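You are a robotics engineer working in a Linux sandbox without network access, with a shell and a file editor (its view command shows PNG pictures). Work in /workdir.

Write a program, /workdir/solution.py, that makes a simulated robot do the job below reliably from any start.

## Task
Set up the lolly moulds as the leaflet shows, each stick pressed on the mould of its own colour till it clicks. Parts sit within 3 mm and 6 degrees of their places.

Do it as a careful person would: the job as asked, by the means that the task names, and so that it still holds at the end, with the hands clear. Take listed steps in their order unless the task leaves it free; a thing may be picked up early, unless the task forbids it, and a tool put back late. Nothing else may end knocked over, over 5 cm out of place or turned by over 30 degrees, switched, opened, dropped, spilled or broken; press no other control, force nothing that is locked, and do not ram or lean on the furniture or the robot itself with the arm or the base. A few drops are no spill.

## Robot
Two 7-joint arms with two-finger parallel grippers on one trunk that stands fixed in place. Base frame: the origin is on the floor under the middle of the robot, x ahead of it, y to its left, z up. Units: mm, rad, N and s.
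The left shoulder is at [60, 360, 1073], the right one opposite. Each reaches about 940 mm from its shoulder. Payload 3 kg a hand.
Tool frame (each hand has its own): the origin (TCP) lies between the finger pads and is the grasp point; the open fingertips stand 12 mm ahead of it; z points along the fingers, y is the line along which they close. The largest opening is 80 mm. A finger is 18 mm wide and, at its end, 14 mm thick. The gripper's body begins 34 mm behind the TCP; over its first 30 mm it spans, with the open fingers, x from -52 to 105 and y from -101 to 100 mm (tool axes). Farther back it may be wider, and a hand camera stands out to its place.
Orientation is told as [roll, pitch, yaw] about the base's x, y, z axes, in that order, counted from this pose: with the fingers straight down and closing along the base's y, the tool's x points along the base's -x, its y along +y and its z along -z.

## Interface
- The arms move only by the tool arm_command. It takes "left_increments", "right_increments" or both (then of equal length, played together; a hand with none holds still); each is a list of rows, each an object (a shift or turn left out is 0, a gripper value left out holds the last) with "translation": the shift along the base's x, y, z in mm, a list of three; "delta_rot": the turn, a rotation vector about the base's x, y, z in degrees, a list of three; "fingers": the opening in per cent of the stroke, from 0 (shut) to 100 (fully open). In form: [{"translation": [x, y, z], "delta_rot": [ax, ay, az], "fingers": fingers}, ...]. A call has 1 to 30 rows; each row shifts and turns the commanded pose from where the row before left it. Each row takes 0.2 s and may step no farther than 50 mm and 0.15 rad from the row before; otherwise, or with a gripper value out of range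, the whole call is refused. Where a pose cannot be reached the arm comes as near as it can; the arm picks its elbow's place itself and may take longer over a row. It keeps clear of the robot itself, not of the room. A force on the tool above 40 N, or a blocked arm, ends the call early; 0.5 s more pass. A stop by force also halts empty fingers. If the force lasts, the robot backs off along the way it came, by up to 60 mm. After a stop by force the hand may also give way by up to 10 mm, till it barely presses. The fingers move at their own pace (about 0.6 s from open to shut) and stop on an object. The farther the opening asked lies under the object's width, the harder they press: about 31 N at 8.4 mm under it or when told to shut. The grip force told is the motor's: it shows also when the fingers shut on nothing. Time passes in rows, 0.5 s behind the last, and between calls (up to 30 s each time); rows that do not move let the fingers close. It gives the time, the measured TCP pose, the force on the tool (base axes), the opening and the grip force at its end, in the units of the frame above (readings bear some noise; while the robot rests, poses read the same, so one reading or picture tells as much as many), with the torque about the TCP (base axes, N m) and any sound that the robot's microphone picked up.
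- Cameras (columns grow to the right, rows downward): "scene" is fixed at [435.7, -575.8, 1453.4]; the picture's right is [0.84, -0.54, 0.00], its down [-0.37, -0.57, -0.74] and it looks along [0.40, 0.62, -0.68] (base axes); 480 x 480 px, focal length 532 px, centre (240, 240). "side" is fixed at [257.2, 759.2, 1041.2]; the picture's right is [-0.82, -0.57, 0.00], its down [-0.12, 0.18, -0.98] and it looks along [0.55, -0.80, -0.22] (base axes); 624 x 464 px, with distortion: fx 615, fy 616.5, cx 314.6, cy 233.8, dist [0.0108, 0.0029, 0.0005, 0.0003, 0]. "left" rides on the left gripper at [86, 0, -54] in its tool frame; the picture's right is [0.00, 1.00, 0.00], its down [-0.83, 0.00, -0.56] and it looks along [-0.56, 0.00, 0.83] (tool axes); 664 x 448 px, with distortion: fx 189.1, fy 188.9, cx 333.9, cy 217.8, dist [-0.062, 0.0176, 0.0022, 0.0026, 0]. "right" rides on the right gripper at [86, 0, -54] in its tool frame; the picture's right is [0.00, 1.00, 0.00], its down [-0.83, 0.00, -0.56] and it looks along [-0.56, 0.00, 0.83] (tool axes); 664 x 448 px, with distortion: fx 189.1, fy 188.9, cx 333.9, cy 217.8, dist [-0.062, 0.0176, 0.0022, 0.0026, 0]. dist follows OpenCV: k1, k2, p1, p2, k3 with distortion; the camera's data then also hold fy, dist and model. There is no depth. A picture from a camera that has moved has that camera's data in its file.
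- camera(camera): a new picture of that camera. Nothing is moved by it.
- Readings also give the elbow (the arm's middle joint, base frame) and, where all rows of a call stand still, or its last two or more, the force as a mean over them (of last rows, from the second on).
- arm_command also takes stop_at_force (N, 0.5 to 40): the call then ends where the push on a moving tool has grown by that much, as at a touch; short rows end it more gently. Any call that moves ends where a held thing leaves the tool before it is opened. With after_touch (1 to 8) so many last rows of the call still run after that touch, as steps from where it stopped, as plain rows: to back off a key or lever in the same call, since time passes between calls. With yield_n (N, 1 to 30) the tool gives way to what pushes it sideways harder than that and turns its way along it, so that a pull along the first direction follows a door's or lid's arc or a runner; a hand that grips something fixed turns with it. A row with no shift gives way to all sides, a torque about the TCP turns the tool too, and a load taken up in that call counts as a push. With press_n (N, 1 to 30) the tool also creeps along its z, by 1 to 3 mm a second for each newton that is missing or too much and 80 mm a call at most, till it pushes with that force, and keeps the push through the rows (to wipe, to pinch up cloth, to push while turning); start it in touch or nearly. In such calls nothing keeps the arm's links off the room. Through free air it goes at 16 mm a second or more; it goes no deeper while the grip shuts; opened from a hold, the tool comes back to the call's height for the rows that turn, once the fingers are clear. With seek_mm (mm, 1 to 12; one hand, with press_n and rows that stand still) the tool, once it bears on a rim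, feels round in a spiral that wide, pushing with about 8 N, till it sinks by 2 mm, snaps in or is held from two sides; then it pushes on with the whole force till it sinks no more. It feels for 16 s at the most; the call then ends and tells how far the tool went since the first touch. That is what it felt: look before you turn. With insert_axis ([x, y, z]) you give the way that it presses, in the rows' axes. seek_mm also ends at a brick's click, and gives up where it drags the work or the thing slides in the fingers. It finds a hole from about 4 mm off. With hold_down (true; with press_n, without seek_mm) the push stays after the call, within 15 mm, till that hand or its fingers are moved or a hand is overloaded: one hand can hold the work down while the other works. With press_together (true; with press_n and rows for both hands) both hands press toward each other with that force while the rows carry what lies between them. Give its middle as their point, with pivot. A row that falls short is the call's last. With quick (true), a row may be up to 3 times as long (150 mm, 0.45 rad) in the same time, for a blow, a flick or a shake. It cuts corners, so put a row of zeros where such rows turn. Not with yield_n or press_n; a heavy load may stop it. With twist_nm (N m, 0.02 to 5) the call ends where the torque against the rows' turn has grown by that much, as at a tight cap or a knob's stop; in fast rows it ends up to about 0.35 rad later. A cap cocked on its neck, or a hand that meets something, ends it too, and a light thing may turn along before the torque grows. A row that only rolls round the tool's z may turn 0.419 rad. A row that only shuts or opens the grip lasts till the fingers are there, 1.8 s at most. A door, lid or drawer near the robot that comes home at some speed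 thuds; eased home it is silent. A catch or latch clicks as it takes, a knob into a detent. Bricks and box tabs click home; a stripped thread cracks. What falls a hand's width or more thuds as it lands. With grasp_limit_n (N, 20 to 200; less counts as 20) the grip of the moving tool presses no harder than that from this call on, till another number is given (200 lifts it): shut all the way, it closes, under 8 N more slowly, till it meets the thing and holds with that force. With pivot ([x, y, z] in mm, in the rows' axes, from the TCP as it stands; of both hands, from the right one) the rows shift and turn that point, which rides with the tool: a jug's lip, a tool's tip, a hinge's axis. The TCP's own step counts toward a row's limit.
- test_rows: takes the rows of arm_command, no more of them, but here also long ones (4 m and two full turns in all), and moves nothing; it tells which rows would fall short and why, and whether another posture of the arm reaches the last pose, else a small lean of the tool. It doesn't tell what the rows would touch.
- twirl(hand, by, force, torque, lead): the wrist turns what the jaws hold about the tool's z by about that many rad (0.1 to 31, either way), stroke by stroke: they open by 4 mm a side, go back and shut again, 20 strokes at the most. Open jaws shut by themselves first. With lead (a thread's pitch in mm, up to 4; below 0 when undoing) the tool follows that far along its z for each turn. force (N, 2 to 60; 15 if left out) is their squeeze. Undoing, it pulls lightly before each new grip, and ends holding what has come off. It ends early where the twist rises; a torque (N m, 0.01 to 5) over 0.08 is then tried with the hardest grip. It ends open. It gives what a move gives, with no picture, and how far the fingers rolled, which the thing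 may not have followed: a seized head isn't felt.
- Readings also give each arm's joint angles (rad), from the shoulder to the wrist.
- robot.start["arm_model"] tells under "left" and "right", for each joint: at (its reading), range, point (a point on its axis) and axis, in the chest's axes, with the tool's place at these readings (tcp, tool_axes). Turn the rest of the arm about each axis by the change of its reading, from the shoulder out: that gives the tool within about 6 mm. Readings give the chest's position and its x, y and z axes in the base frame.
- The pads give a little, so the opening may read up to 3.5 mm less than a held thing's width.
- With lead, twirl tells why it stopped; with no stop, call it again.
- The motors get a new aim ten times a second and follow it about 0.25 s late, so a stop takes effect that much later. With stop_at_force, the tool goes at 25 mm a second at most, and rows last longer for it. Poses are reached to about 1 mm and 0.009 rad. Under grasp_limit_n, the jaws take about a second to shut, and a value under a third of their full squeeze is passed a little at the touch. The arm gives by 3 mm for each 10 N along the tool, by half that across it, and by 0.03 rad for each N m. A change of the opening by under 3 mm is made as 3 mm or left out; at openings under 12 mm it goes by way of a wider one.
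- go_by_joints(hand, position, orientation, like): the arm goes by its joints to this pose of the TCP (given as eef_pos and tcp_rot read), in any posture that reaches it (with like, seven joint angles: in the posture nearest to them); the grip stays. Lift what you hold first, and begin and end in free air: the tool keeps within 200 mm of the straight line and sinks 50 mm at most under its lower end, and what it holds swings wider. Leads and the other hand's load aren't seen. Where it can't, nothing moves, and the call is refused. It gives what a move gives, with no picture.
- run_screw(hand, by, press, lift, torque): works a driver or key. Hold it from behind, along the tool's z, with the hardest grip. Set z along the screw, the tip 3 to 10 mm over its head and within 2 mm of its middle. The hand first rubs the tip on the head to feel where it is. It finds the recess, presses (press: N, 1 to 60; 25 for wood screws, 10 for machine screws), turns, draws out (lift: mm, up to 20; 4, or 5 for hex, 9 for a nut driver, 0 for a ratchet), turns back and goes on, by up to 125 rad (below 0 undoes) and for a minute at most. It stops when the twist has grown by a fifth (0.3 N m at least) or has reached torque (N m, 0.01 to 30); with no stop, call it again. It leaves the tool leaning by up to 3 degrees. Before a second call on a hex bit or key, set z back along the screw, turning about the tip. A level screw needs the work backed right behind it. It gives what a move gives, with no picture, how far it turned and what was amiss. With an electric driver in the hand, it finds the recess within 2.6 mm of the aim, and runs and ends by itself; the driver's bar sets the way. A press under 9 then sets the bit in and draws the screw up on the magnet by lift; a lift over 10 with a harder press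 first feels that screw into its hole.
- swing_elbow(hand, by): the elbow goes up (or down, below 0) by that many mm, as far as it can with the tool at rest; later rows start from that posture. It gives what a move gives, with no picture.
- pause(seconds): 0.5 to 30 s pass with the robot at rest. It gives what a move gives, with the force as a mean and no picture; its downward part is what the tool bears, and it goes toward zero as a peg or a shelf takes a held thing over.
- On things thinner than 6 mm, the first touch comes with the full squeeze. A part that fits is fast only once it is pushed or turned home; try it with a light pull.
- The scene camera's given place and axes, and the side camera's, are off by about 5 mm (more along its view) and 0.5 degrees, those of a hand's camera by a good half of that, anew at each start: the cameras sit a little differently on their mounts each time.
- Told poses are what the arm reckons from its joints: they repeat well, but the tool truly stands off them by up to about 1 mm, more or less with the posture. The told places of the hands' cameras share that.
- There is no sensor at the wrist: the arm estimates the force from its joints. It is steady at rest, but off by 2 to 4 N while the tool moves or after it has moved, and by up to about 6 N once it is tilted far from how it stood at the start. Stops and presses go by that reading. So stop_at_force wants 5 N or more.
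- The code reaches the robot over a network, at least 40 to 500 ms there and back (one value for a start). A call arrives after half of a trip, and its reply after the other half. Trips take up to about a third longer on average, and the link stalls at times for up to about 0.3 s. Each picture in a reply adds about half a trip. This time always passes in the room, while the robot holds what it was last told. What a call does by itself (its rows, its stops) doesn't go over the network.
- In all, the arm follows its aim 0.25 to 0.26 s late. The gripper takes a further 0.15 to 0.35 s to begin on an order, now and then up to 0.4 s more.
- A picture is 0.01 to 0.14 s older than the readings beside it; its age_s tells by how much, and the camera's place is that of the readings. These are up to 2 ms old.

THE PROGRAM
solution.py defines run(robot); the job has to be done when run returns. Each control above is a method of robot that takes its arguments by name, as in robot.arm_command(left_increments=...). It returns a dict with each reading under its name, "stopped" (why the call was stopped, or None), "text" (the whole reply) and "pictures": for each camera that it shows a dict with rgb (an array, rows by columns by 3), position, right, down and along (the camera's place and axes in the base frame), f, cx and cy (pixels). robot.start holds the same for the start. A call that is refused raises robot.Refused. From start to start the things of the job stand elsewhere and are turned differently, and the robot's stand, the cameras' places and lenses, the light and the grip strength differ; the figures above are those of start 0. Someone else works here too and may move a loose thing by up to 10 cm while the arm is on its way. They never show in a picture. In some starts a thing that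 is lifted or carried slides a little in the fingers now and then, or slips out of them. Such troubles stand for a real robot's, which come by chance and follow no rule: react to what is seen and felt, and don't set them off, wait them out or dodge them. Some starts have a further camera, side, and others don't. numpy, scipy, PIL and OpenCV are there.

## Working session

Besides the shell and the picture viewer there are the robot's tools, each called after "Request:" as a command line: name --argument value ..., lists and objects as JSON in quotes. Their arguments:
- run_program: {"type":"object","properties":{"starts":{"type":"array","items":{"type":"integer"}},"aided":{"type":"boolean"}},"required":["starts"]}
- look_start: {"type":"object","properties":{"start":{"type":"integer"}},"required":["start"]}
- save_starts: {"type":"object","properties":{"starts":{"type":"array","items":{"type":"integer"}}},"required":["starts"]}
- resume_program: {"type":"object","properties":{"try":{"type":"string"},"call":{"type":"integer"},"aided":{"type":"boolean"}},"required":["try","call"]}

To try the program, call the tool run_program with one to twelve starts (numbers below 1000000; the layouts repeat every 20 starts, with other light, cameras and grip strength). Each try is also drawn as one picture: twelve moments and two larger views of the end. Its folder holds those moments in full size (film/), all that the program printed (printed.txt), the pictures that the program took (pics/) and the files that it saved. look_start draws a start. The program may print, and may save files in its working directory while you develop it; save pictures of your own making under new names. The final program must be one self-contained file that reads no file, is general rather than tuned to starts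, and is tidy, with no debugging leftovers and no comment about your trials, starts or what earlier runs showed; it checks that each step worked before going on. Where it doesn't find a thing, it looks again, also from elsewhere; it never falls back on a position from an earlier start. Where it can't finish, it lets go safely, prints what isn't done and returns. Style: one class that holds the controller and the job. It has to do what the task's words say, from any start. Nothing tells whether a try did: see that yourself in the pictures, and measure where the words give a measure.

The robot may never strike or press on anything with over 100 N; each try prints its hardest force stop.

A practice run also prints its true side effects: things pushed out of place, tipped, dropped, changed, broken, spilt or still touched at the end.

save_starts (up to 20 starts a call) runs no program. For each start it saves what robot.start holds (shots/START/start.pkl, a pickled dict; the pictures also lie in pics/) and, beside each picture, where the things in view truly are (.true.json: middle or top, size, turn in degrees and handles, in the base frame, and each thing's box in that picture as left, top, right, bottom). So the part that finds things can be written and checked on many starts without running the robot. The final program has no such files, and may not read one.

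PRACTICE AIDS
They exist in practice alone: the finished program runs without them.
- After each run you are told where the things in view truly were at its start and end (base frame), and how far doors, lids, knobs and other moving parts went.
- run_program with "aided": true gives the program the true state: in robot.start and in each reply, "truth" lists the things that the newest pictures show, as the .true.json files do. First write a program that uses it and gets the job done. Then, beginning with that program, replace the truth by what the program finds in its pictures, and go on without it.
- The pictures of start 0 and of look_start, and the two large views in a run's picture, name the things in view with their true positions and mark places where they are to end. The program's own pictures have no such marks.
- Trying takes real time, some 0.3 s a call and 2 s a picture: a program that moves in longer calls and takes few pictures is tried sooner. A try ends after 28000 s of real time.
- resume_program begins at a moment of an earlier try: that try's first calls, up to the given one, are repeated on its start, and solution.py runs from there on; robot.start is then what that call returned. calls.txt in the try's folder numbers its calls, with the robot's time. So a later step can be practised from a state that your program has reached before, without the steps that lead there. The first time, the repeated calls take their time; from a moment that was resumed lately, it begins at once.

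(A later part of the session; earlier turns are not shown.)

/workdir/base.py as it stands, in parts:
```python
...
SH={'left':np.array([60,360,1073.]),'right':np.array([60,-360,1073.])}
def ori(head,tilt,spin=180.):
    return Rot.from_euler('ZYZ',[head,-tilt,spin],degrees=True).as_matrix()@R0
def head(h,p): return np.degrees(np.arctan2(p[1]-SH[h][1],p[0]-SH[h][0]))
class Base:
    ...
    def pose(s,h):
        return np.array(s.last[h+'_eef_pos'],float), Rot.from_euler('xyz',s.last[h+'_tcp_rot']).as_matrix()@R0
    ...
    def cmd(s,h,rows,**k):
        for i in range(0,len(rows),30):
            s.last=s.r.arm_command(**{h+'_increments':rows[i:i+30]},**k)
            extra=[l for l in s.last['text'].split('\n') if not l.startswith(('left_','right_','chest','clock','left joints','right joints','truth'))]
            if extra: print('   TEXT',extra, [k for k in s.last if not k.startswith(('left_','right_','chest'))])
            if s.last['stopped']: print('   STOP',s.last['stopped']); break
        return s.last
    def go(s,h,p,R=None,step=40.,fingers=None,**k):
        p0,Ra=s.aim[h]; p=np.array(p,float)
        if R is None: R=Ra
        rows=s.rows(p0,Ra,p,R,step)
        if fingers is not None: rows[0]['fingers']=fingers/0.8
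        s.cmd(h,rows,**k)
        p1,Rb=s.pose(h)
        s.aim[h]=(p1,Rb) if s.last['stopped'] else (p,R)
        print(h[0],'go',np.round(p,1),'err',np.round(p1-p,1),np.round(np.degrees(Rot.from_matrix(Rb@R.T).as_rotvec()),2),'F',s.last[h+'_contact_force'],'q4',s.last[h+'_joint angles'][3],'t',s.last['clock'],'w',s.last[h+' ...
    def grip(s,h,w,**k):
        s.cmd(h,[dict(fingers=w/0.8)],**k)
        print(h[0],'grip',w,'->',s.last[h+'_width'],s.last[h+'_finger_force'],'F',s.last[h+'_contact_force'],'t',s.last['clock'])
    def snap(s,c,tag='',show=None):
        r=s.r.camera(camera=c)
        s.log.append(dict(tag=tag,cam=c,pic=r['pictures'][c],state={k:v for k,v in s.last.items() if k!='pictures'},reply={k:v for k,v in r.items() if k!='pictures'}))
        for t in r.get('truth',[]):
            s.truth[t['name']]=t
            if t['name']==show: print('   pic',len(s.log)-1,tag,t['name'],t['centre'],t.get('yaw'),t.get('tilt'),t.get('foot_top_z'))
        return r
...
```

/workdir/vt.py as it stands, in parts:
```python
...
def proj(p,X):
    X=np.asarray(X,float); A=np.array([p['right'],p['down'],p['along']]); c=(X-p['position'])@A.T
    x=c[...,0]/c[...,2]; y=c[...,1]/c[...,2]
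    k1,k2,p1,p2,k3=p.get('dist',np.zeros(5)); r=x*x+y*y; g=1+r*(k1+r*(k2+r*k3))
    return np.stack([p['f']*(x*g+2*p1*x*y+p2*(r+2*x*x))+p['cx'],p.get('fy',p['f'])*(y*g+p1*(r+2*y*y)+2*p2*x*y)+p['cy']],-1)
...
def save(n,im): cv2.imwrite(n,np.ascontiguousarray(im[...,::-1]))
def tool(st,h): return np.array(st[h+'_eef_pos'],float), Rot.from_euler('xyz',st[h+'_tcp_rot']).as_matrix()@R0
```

View /workdir/v/a.png

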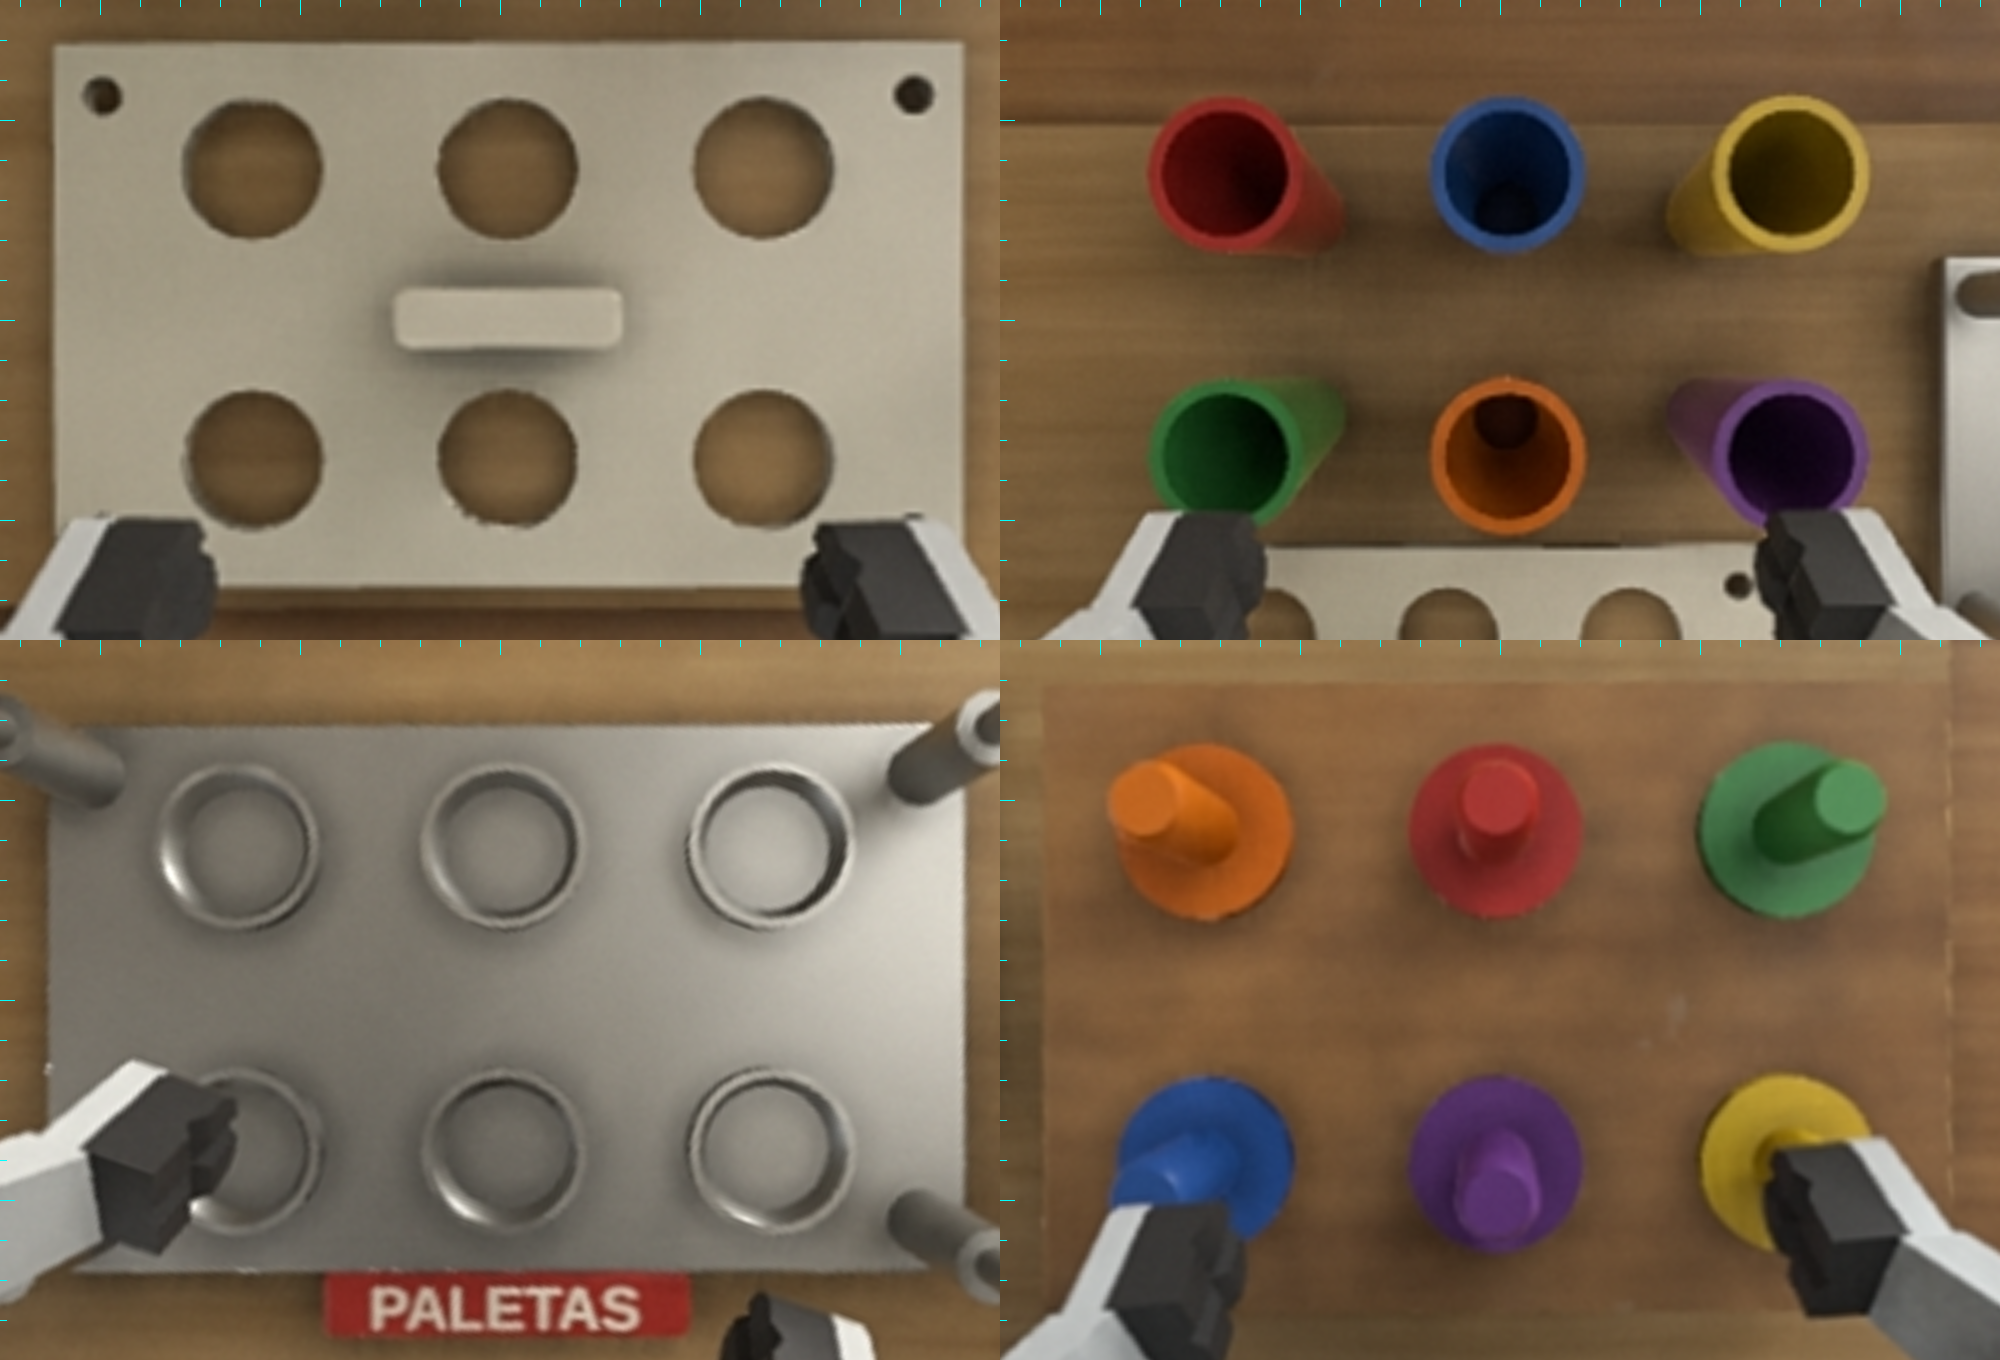

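View /workdir/v/b.png

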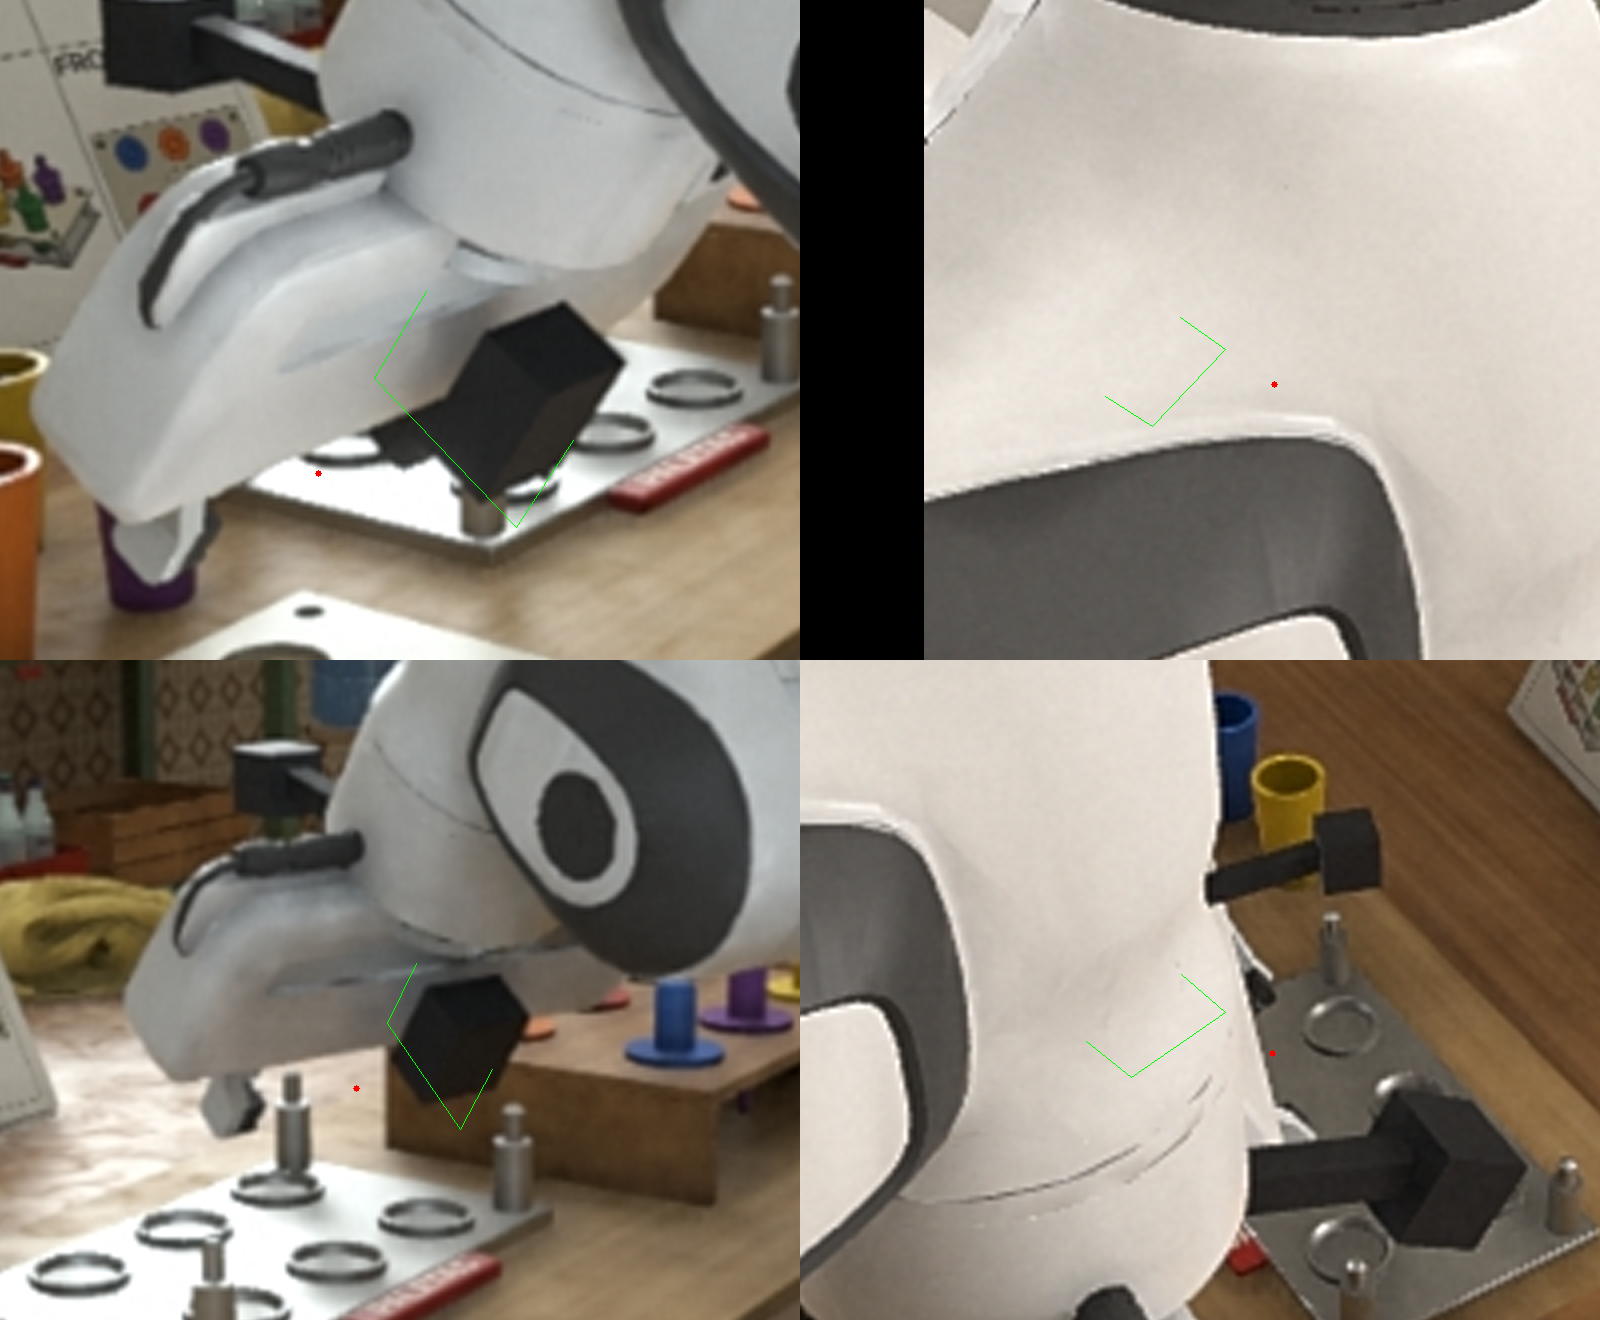

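```bash
cd /workdir; python3 -c "
from vt import *
L=pickle.load(open('runs/005_start0/log.pkl','rb'))
def mont(idx,name):
    ims=[L[i]['pic']['rgb'][80:400,110:554] for i in idx]
    save(name,np.vstack([np.hstack(ims[k:k+4]) for k in range(0,len(ims),4)]))
mont([14,16,17,18,20,22,23,54,57,60,63,99],'v/a.png')
a=cv2.resize(L[0]['pic']['rgb'][:400,:400],None,fx=1.5,fy=1.5,interpolation=cv2.INTER_CUBIC)
ims=[]
for i in (59,61):
    e=L[i]; p,R=tool(e['state'],'right'); uv=proj(e['pic'],p).astype(int); im=np.pad(e['pic']['rgb'],((60,60),(60,60),(0,0)))
    ims.append(cv2.resize(im[uv[1]+35:uv[1]+115,uv[0]+30:uv[0]+90],(450,600),interpolation=cv2.INTER_CUBIC))
save('v/b.png',np.hstack([a]+ims))
" && echo ok
```

```text
ok
```

View /workdir/v/a.png

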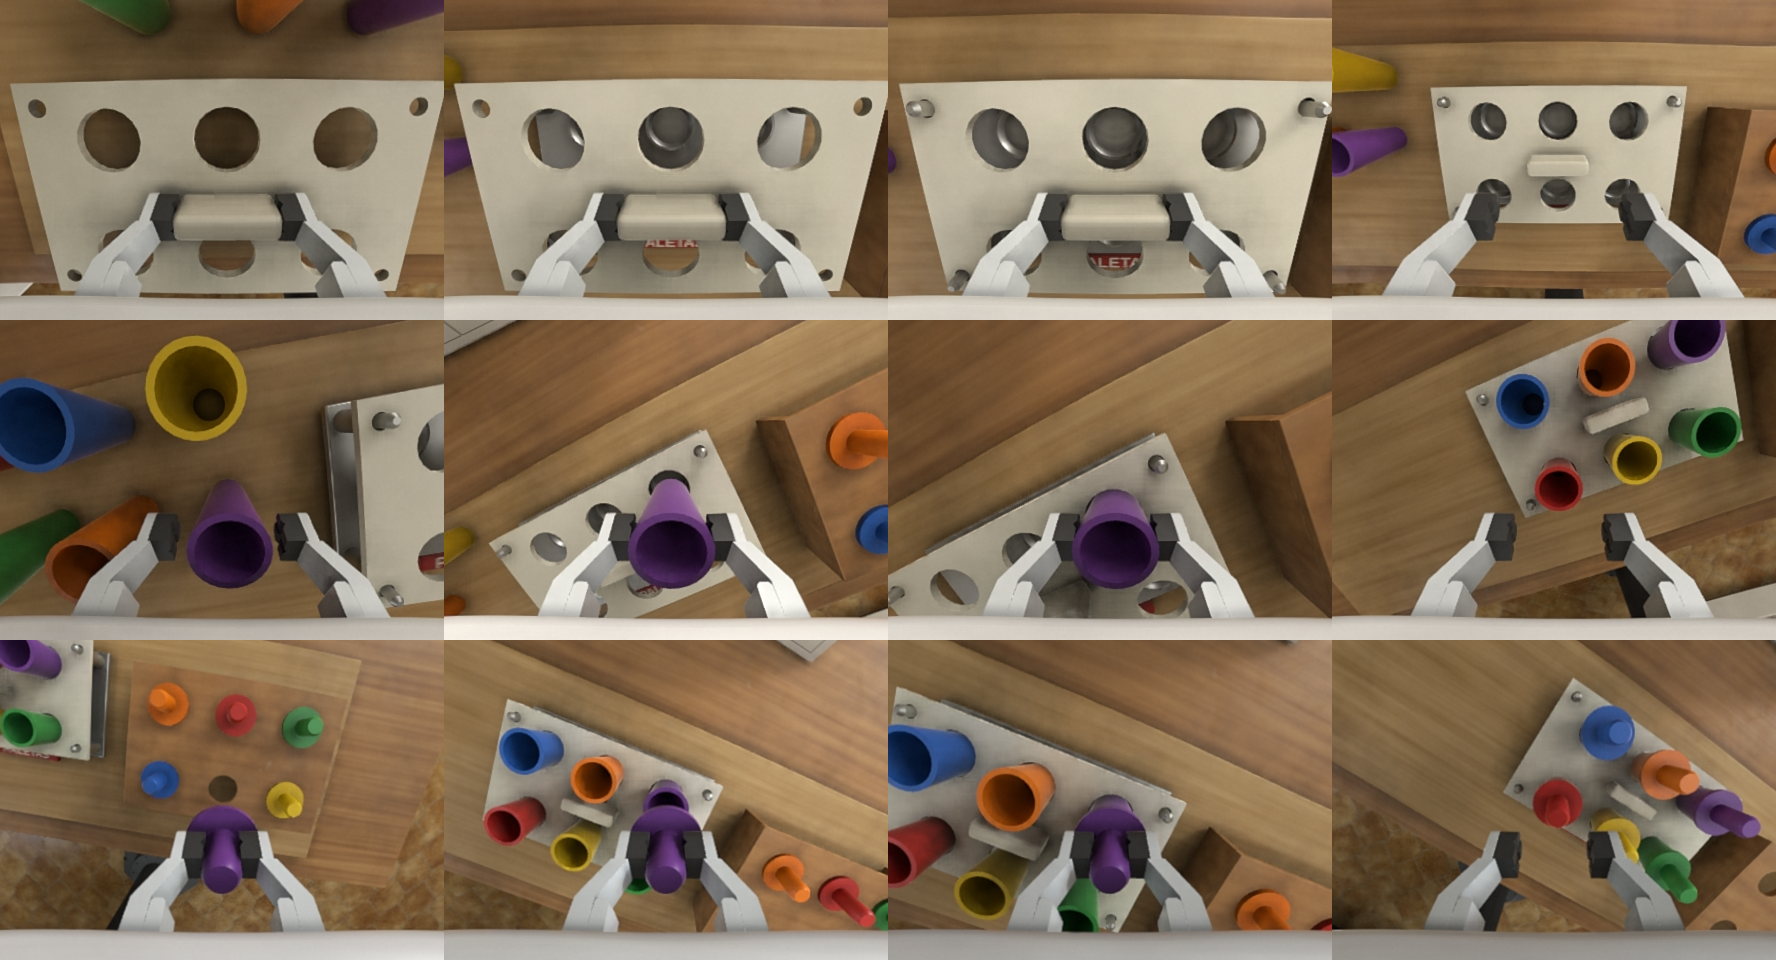

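View /workdir/v/b.png

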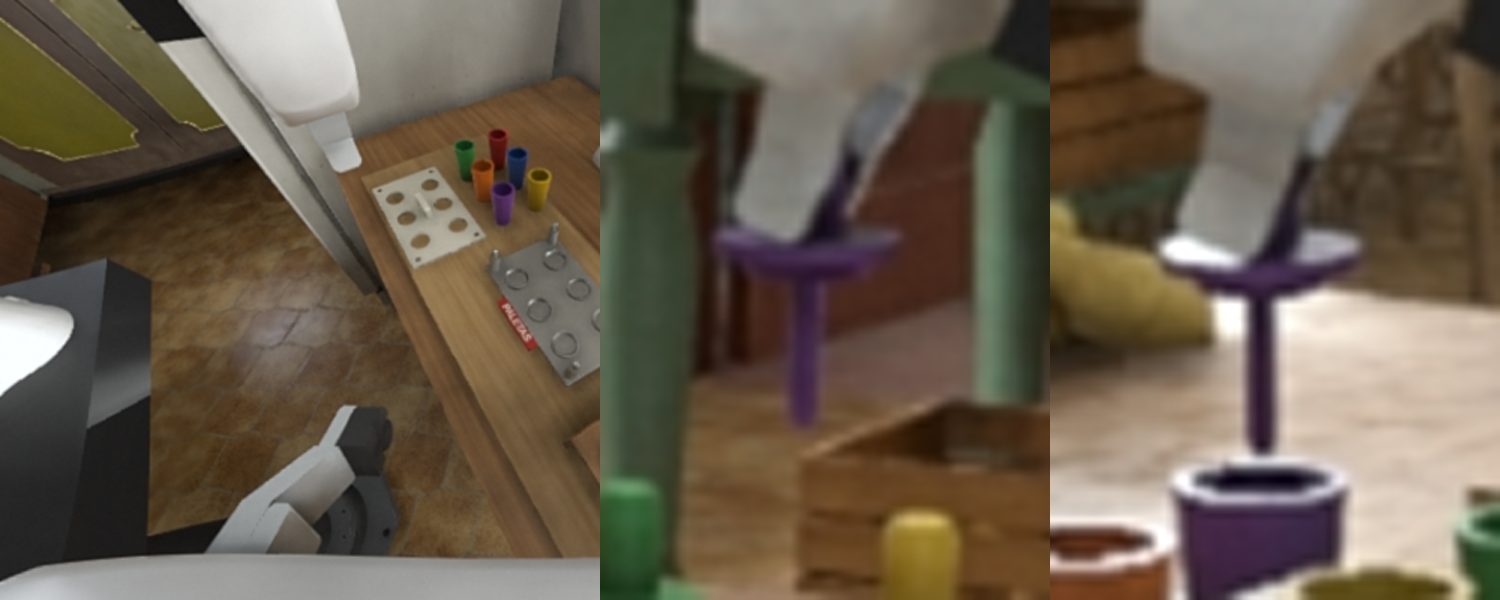

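```bash
cd /workdir; sed -n '150,170p' runs/005_start0/calls.txt | cut -c1-150; python3 - <<'E'
s=open('base.py').read()
s=s.replace("s.aim[h]=(p1,Rb) if s.last['stopped'] else (p,R)","""if s.last['stopped']:
            d=p-p0; k=np.clip((p1-p0)@d/max(d@d,1e-9),0,1); s.aim[h]=(p0+k*d,R if np.allclose(R,Ra,atol=1e-3) else Rb)
        else: s.aim[h]=(p,R)""")
s=s.replace("print('   TEXT',extra, [k for k in s.last if not k.startswith(('left_','right_','chest'))])","print('   TEXT',[e[:160] for e in extra])").replace("print('   STOP',s.last['stopped']); break","break")
open('base.py','w').write(s)
E
```

```text
150 180.9 s camera
151 183.5 s arm_command
152 185.4 s arm_command
153 186.4 s arm_command
154 186.4 s camera
155 187.3 s arm_command
156 188.3 s arm_command
157 188.4 s camera
158 189.8 s arm_command
159 191.4 s arm_command
160 191.5 s camera
161 191.7 s camera
162 191.8 s camera
163 194.6 s arm_command
164 195.6 s arm_command
165 195.8 s camera
166 195.9 s camera
167 198.7 s arm_command
168 198.8 s camera
169 203.6 s arm_command
170 203.7 s camera
```

```bash
cd /workdir; cat base.py > solution.py; cat >> solution.py <<'E'
def run(robot):
    b=Base(robot); up=lambda z:np.array([0,0,z]); h='right'
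    try:
        p=b.aim[h][0].copy()
        for z in np.arange(846,812,-1.5):
            b.go(h,[p[0],p[1],z])
        b.snap(h,'x','purple lolly stick')
        b.go(h,[p[0],p[1],824]);b.go(h,[p[0],p[1],830]); b.snap(h,'x','purple lolly stick'); b.snap(h,'x','purple lolly mould'); b.go(h,[p[0],p[1],822])
        b.grip(h,36); b.go(h,b.aim[h][0]+up(70)); b.grip(h,20)
        # touch the top of the green stick (796,-319,813) with the box under the hand
        for dx,dy in ((50,0),(60,0),(70,0),(80,0),(92,0),(66,-20),(66,-28),(66,-36),(66,20),(66,28),(40,-50),(30,-70),(40,-85)):
            q=np.array([796+dx,-319+dy,830.]); b.go(h,q+up(20),ori(0,30)); b.go(h,q)
            b.go(h,q-up(42),step=2,stop_at_force=5); print('   TOUCH',dx,dy,'height over TCP',np.round(813-b.pose(h)[0][2],1),bool(b.last['stopped']))
            b.go(h,q+up(20))
    finally:
        b.save()
E
```

```text
(no output)
```

Request:
resume_program --try "005_start0" --call 164 --aided true

```text
start 0: the program ran to its end; ended at 323 s after 84 calls; force stops 0; side effects: none; picture: runs/006_start0/film.png
truly, at the start (base frame, mm): holed lolly plate middle [685.0, 313.0, 744.0], turned -90.0 degrees; red lolly mould middle [867.0, 363.0, 763.0], turned -90.0 degrees; yellow lolly mould middle [867.0, 223.0, 763.0], turned -90.0 degrees; green lolly mould middle [797.0, 363.0, 763.0], turned -90.0 degrees; blue lolly mould middle [867.0, 293.0, 763.0], turned -90.0 degrees; orange lolly mould middle [797.0, 293.0, 763.0], turned -90.0 degrees; purple lolly mould middle [797.0, 223.0, 763.0], turned -90.0 degrees; red lolly stick middle [796.0, -247.0, 775.0], turned -90.0 degrees; yellow lolly stick middle [714.0, -319.0, 775.0], turned -90.0 degrees; green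 lolly stick middle [796.0, -319.0, 775.0], turned -90.0 degrees; blue lolly stick middle [714.0, -175.0, 775.0], turned -90.0 degrees; orange lolly stick middle [796.0, -175.0, 775.0], turned -90.0 degrees; purple lolly stick middle [714.0, -247.0, 775.0], turned -90.0 degrees
truly, at the end (base frame, mm): holed lolly plate middle [786.0, 33.0, 780.0], turned -90.0 degrees; red lolly mould middle [749.0, 96.0, 771.0], turned -111.0 degrees; yellow lolly mould middle [749.0, 32.0, 771.0], turned -105.0 degrees; green lolly mould middle [749.0, -31.0, 771.0], turned -120.0 degrees; blue lolly mould middle [821.0, 97.0, 771.0], turned -104.0 degrees; orange lolly mould middle [821.0, 34.0, 771.0], turned -108.0 degrees; purple lolly mould middle [821.0, -31.0, 771.0], turned -106.0 degrees; red lolly stick middle [796.0, -247.0, 775.0], turned -90.0 degrees; yellow lolly stick middle [714.0, -319.0, 775.0], turned -90.0 degrees; green lolly stick middle [795.0, -320.0, 775.0], turned -91.0 degrees; blue lolly stick middle [714.0, -175.0, 775.0], turned -90.0 degrees; orange lolly stick middle [796.0, -175.0, 775.0], turned -90.0 degrees; purple lolly stick middle [821.0, -31.0, 799.0], turned -82.0 degrees; small yellow t-shirt middle [1238.0, -394.0, 741.0], its own corners (two of the hem, then the upper outer ends) [[1177.0, -473.0, 722.0], [1227.0, -458.0, 742.0], [1332.0, -473.0, 723.0], [1201.0, -301.0, 721.0]], the middle of its top edge [1325.0, -423.0, 728.0], 26% lying open; lolly board middle [755.0, 43.0, 750.0], turned -90.0 degrees
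ded pose now lies on the row's line, as far along as the tool g"]
r go [ 862. -299.  788.] err [-1.   0.6 11.4] [ 0.2  -0.14  0.44] F [-2.4, -0.4, 0.9] q4 1.424 t 289.4 w 20.4 0.0
   TOUCH 66 20 height over TCP 13.6 True
r go [ 862. -299.  850.] err [-0.9  0.5  0.4] [ 0.2  -0.25  0.44] F [-1.2, -0.5, 0.6] q4 1.482 t 290.4 w 20.4 0.2
r go [ 862. -291.  850.] err [-0.8 -0.8  0. ] [ 0.1  -0.25  0.38] F [-0.5, -0.7, -1.2] q4 1.475 t 291.2 w 20.4 0.2
r go [ 862. -291.  830.] err [-1.2  0.1 -0.5] [ 0.2  -0.14  0.44] F [-2.0, -0.3, -0.8] q4 1.459 t 292.2 w 20.4 0.2
r go [ 862. -291.  788.] err [-1.1  0.3 -0.5] [ 0.2  -0.14  0.44] F [-0.9, 1.0, 0.1] q4 1.407 t 297.0 w 20.4 0.2
   TOUCH 66 28 height over TCP 25.5 False
r go [ 862. -291.  850.] err [-1.   0.  -0.4] [ 0.2  -0.14  0.44] F [-1.9, 0.6, -1.9] q4 1.477 t 298.0 w 20.4 0.0
r go [ 836. -369.  850.] err [-0.3  1.  -0.1] [ 0.   -0.19  0.32] F [-2.4, -0.6, -0.4] q4 1.63 t 299.9 w 20.4 0.0
r go [ 836. -369.  830.] err [-0.9  0.1 -0.3] [ 0.1  -0.19  0.26] F [-2.2, -0.2, -0.3] q4 1.616 t 300.9 w 20.4 0.1
   TEXT ["stopped in row 21 (right hand): the force on the tool changed by as much as was asked; the commanded pose now lies on the row's line, as far along as the tool g"]
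r go [ 836. -369.  788.] err [-0.5  1.8  6.4] [ 0.1  -0.19  0.38] F [-1.6, 0.9, 1.0] q4 1.574 t 305.7 w 20.4 0.0
   TOUCH 40 -50 height over TCP 18.6 True
r go [ 836. -369.  850.] err [-0.9  0.8 -0.3] [ 0.   -0.19  0.32] F [-1.4, -0.6, -1.4] q4 1.634 t 307.4 w 20.4 0.1
r go [ 826. -389.  850.] err [-0.7 -0.4 -0.2] [ 0.   -0.31  0.32] F [-2.0, 0.2, 1.2] q4 1.681 t 308.4 w 20.4 0.1
r go [ 826. -389.  830.] err [-0.8  1.  -0.1] [ 0.   -0.31  0.32] F [-1.2, 0.4, -1.0] q4 1.663 t 309.2 w 20.4 0.0
r go [ 826. -389.  788.] err [-0.4  0.8  1.6] [ 0.25 -0.19  0.23] F [-1.2, 0.7, 3.4] q4 1.616 t 314.0 w 20.4 0.0
   TOUCH 30 -70 height over TCP 23.4 False
r go [ 826. -389.  850.] err [-1.3  0.  -0.6] [ 0.   -0.08  0.26] F [-0.8, 1.2, -0.8] q4 1.681 t 315.0 w 20.4 0.1
r go [ 836. -404.  850.] err [-0.7 -0.2  0.2] [ 0.   -0.19  0.26] F [-0.8, 0.3, 0.4] q4 1.625 t 315.9 w 20.4 0.3
r go [ 836. -404.  830.] err [-0.3  0.6  0.2] [ 0.   -0.31  0.32] F [-2.9, 0.4, 1.2] q4 1.607 t 316.9 w 20.4 0.0
r go [ 836. -404.  788.] err [-0.5  0.5  0.6] [ 0.15 -0.19  0.29] F [-2.1, 0.2, 2.2] q4 1.562 t 321.7 w 20.4 0.1
   TOUCH 40 -85 height over TCP 24.4 False
r go [ 836. -404.  850.] err [-0.9  0.1  0.2] [ 0.   -0.19  0.32] F [-1.6, -0.5, -1.4] q4 1.627 t 322.8 w 20.4 0.0
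```

```bash
cd /workdir; head -36 runs/006_start0/printed.txt | cut -c1-125; grep TOUCH runs/006_start0/printed.txt
```

```text
r go [822.6 -31.2 846. ] err [-0.6 -0.1  0.1] [ 0.   -0.   -0.06] F [0.0, -1.3, -1.8] q4 1.18 t 196.5 w 17.4 30.4
r go [822.6 -31.2 844.5] err [-0.8  0.2  1.1] [ 0.   -0.   -0.06] F [-0.6, -0.7, 0.5] q4 1.18 t 197.3 w 17.4 31.4
r go [822.6 -31.2 843. ] err [-0.9  0.4  1.3] [ 0.   -0.   -0.06] F [-1.1, 0.7, 1.2] q4 1.178 t 198.1 w 17.4 31.2
r go [822.6 -31.2 841.5] err [-0.7  0.3  0.5] [ 0.   -0.   -0.06] F [-1.0, 0.2, 1.7] q4 1.176 t 198.9 w 17.4 31.1
r go [822.6 -31.2 840. ] err [-0.9  0.4  0.9] [ 0.   -0.   -0.06] F [-1.6, -0.1, 1.4] q4 1.176 t 199.7 w 17.4 31.1
r go [822.6 -31.2 838.5] err [-0.6  0.4  2. ] [ 0.   -0.   -0.06] F [-2.3, -0.1, 2.9] q4 1.173 t 200.5 w 17.4 31.0
r go [822.6 -31.2 837. ] err [-0.5  0.4  3.1] [ 0.   -0.   -0.06] F [-2.6, 0.0, 4.1] q4 1.171 t 201.3 w 17.4 30.6
r go [822.6 -31.2 835.5] err [-0.2  0.5  4.1] [ 0.   -0.   -0.06] F [-2.5, -0.7, 5.5] q4 1.168 t 202.1 w 17.4 30.5
r go [822.6 -31.2 834. ] err [-0.1  0.8  4.9] [ 0.04 -0.11 -0.06] F [-2.3, -1.0, 6.7] q4 1.168 t 202.8 w 17.4 30.9
r go [822.6 -31.2 832.5] err [0.2 0.8 5.9] [ 0.04 -0.11 -0.06] F [-2.9, -1.2, 7.7] q4 1.164 t 203.7 w 17.4 31.5
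r go [822.6 -31.2 831. ] err [0.1 0.3 5. ] [ 0.09 -0.21 -0.06] F [-1.6, 0.7, 6.6] q4 1.166 t 204.4 w 17.4 31.2
r go [822.6 -31.2 829.5] err [0.3 0.1 4.3] [ 0.09 -0.21 -0.06] F [-0.6, 0.6, 7.5] q4 1.166 t 205.2 w 17.4 31.0
r go [822.6 -31.2 828. ] err [0.7 0.5 4.2] [ 0.04 -0.11 -0.11] F [-2.1, -0.4, 7.0] q4 1.159 t 206.0 w 17.4 30.7
r go [822.6 -31.2 826.5] err [0.2 0.3 4.6] [ 0.01 -0.31 -0.1 ] F [0.2, 0.4, 6.2] q4 1.164 t 206.8 w 17.4 31.3
r go [822.6 -31.2 825. ] err [0.1 0.2 4.7] [ 0.11 -0.26 -0.06] F [-1.6, 0.5, 6.1] q4 1.162 t 207.6 w 17.4 30.8
r go [822.6 -31.2 823.5] err [0.  0.2 4. ] [ 0.11 -0.26 -0.06] F [-1.3, -0.3, 7.0] q4 1.162 t 208.4 w 17.4 31.1
r go [822.6 -31.2 822. ] err [0.5 0.3 4.5] [-0.01 -0.25 -0.1 ] F [-3.0, 0.0, 7.3] q4 1.154 t 209.2 w 17.4 30.6
r go [822.6 -31.2 820.5] err [0.6 0.3 3.5] [-0.   -0.13 -0.08] F [-1.4, 2.0, 6.5] q4 1.15 t 210.0 w 17.4 30.5
r go [822.6 -31.2 819. ] err [0.2 0.5 4.5] [ 0.04 -0.36 -0.1 ] F [-0.3, 1.1, 7.4] q4 1.157 t 210.8 w 17.4 31.3
   TEXT ['heard: snap']
r go [822.6 -31.2 817.5] err [0.6 0.3 4.4] [-0.01 -0.25 -0.1 ] F [-2.0, 0.3, 7.0] q4 1.148 t 211.6 w 17.4 30.7
r go [822.6 -31.2 816. ] err [0.3 0.1 5.8] [ 0.04 -0.36  0.01] F [-1.4, 0.4, 8.4] q4 1.154 t 212.4 w 17.4 31.3
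r go [822.6 -31.2 814.5] err [0.3 0.2 7.3] [ 0.11 -0.39  0.04] F [-1.2, 0.5, 11.3] q4 1.154 t 213.2 w 17.4 30.9
r go [822.6 -31.2 813. ] err [0.7 0.1 8.8] [ 0.13 -0.32 -0.06] F [-2.4, 0.2, 12.6] q4 1.148 t 214.0 w 17.4 30.9
   pic 0 x purple lolly stick [823.0, -31.0, 799.0] -82.0 0 [762.0, 837.0]
r go [822.6 -31.2 824. ] err [-0.7  0.4 -0.1] [ 0.   -0.   -0.06] F [-0.8, 2.1, 0.3] q4 1.159 t 215.7 w 17.4 30.9
r go [822.6 -31.2 830. ] err [-0.6  0.2 -0.2] [-0.04  0.11 -0.06] F [0.0, -0.5, -0.7] q4 1.164 t 216.5 w 17.4 30.9
   pic 1 x purple lolly stick [821.0, -31.0, 807.0] -82.0 1 [770.0, 845.0]
   pic 2 x purple lolly mould [821.0, -31.0, 779.0] -106.0 1 [746.0, 812.0]
r go [822.6 -31.2 822. ] err [-0.6  0.6  0.2] [ 0.   -0.   -0.06] F [-0.1, 0.6, 0.2] q4 1.155 t 217.7 w 17.4 31.4
r grip 36 -> 36.3 0.0 F [0.0, 0.7, 0.5] t 218.9
r go [822.6 -31.2 892. ] err [-1.4  0.2 -0.9] [ 0.09 -0.08  0.08] F [-0.2, 1.3, -0.4] q4 1.211 t 219.9 w 36.3 0.0
r grip 20 -> 20.4 0.0 F [-0.9, 1.5, -0.3] t 221.1
r go [ 846. -319.  850.] err [-0.7 -0.4  0.1] [ 0.25 -0.08  0.35] F [-1.8, 0.7, -1.5] q4 1.571 t 223.3 w 20.4 0.1
r go [ 846. -319.  830.] err [-0.7  0.1  0.5] [ 0.15 -0.08  0.41] F [-2.7, -1.5, -1.5] q4 1.555 t 224.3 w 20.4 0.1
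   TEXT ["stopped in row 21 (right hand): the force on the tool changed by as much as was asked; the commanded pose now lies 
   TOUCH 50 0 height over TCP 20.2 True
   TOUCH 60 0 height over TCP 15.0 True
   TOUCH 70 0 height over TCP 13.6 True
   TOUCH 80 0 height over TCP 25.4 False
   TOUCH 92 0 height over TCP 25.7 False
   TOUCH 66 -20 height over TCP 13.6 True
   TOUCH 66 -28 height over TCP 25.5 False
   TOUCH 66 -36 height over TCP 25.2 False
   TOUCH 66 20 height over TCP 13.6 True
   TOUCH 66 28 height over TCP 25.5 False
   TOUCH 40 -50 height over TCP 18.6 True
   TOUCH 30 -70 height over TCP 23.4 False
   TOUCH 40 -85 height over TCP 24.4 False
```

```bash
cd /workdir; cat base.py > solution.py; cat >> solution.py <<'E'
def run(robot):
    b=Base(robot); up=lambda z:np.array([0,0,z])
    def at(n): return np.array(b.truth[n]['centre'],float)
    def reach(h,n,dz,tl,op,fixed=None):
        for i in range(4):
            c=at(n); g=c+up(dz); R=ori(head(h,g) if fixed is None else fixed,tl)
            b.go(h,[*b.aim[h][0][:2],max(b.aim[h][0][2],880)]); b.go(h,[g[0]-20,g[1],880],R,fingers=op); b.go(h,g+[-20,0,70]); b.snap(h,'pre',n)
            if np.linalg.norm(at(n)-c)>3: print('EVENT moved at pre',n,c,b.truth[n]); continue
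            b.go(h,g+up(30)); b.go(h,g,step=10,stop_at_force=10); b.snap(h,'at',n)
            if np.linalg.norm(at(n)-c)>3: print('EVENT moved at grasp',n,c,b.truth[n]); continue
            b.grip(h,0); return g
    def held(h,n,dz,tag):
        b.snap(h,tag,n); d=at(n)+up(dz)-b.pose(h)[0]
        if np.linalg.norm(d)>2.5 or b.truth[n]['tilt']>2: print('EVENT slid',tag,n,np.round(d,1),b.truth[n],'w',b.last[h+'_width'],'t',b.last['clock'])
        if b.last[h+'_width']<8 or np.linalg.norm(d)>30:
            print('EVENT lost',n); b.go(h,b.aim[h][0]+[-20,0,30],fingers=80); b.snap(h,'lost',n); b.go(h,b.aim[h][0]+[-20,40,30]); b.snap(h,'lost',n); b.snap('scene','lost',n); print('EVENT lies',b.truth[n]); return None
        return d
    try:
        for h,sg in (('left',1),('right',-1)):
            p=b.aim[h][0]
            b.go(h,[p[0],sg*300,1050]); b.go(h,[520,sg*300,1050],ori(0,0,-sg*90)); b.go(h,[520,sg*300,1050],ori(0,0,-sg*178))
        for h,views in (('left',[([700,280,1000],-5,34),([720,150,950],-35,34),([740,280,900],25,20),([745,33,880],0,25),([850,50,950],-20,62),([520,300,1050],0,20)]),
                        ('right',[([700,-250,1000],5,34),([720,-100,950],35,34),([720,-250,900],-25,20),([715,0,880],20,30),([880,-100,930],5,62),([520,-300,1050],0,20)])):
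            for p,hd,t in views:
                b.go(h,p,ori(hd,t))
                if p[0]>600: b.snap(h,'survey')
        h='left'; n='holed lolly plate'; g=reach(h,n,6.5,22,66,b.truth[n]['yaw']+90)
        b.go(h,g+up(85),step=25); d=held(h,n,6.5,'held')
        if d is None: return
        t=np.array([785,33,750.5]); b.go(h,[700,33,835.5],ori(0,22)); b.go(h,t+up(65),step=25); d=held(h,n,6.5,'over')
        if d is None: return
        if np.linalg.norm(d)>2: b.go(h,t+up(65)-d)
        b.go(h,b.aim[h][0]-up(42),step=3,stop_at_force=7)
        b.grip(h,66); b.go(h,b.aim[h][0]+up(70)); b.snap(h,'placed',n)
        slots={'purple':(821,-30),'orange':(821,33),'blue':(821,96),'green':(749,-30),'yellow':(749,33),'red':(749,96)}
        skip=[]
        for col,xy in slots.items():
            n=col+' lolly mould'; t=np.array([*xy,795.]); tl=24 if col=='purple' else 20
            print('==',n); g=reach(h,n,24,tl,52)
            b.go(h,g+up(95),step=25); d=held(h,n,24,'held')
            if d is None: skip.append(col); continue
            b.go(h,t+up(87),ori(head(h,t),tl)); b.go(h,t+up(50),step=20); d=held(h,n,24,'over')
            if d is None: skip.append(col); continue
            if np.linalg.norm(d)>2: t=t-d; b.go(h,t+up(50))
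            b.go(h,t-up(6),step=4,stop_at_force=7); b.grip(h,47); b.go(h,b.aim[h][0]+up(70)); b.snap(h,'placed',n)
        prev='left'
        for col,xy in slots.items():
            if col in skip: continue
            h='left' if col=='blue' else 'right'
            if h!=prev: b.go(prev,[520,SH[prev][1]*0.85,1050],ori(0,20))
            prev=h
            n=col+' lolly stick'; t=np.array([*xy,823.]); tl=22
            print('==',n); g=reach(h,n,24,tl,36)
            b.go(h,g+up(110),step=25); d=held(h,n,24,'held')
            if d is None: continue
            b.go(h,t+up(86),ori(head(h,t),tl)); b.go(h,t+up(55),step=20); d=held(h,n,24,'over')
            if d is None: continue
            if np.linalg.norm(d)>2: t=t-d; b.go(h,t+up(55))
            b.go(h,t+up(20),step=10,stop_at_force=15)
            for k in range(7):
                b.go(h,b.aim[h][0]-up(18 if k==0 else 6),step=3)
                if 'heard' in b.last or b.last['stopped']: break
            print('PRESS',b.last.get('heard'),b.last[h+'_contact_force'],b.pose(h)[0]-t)
            b.go(h,t); b.grip(h,36); b.go(h,b.aim[h][0]+up(70)); b.snap(h,'placed',n)
        b.go(h,[520,SH[h][1]*0.85,1050],ori(0,20))
    finally:
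        b.save()
E
```

```text
(no output)
```

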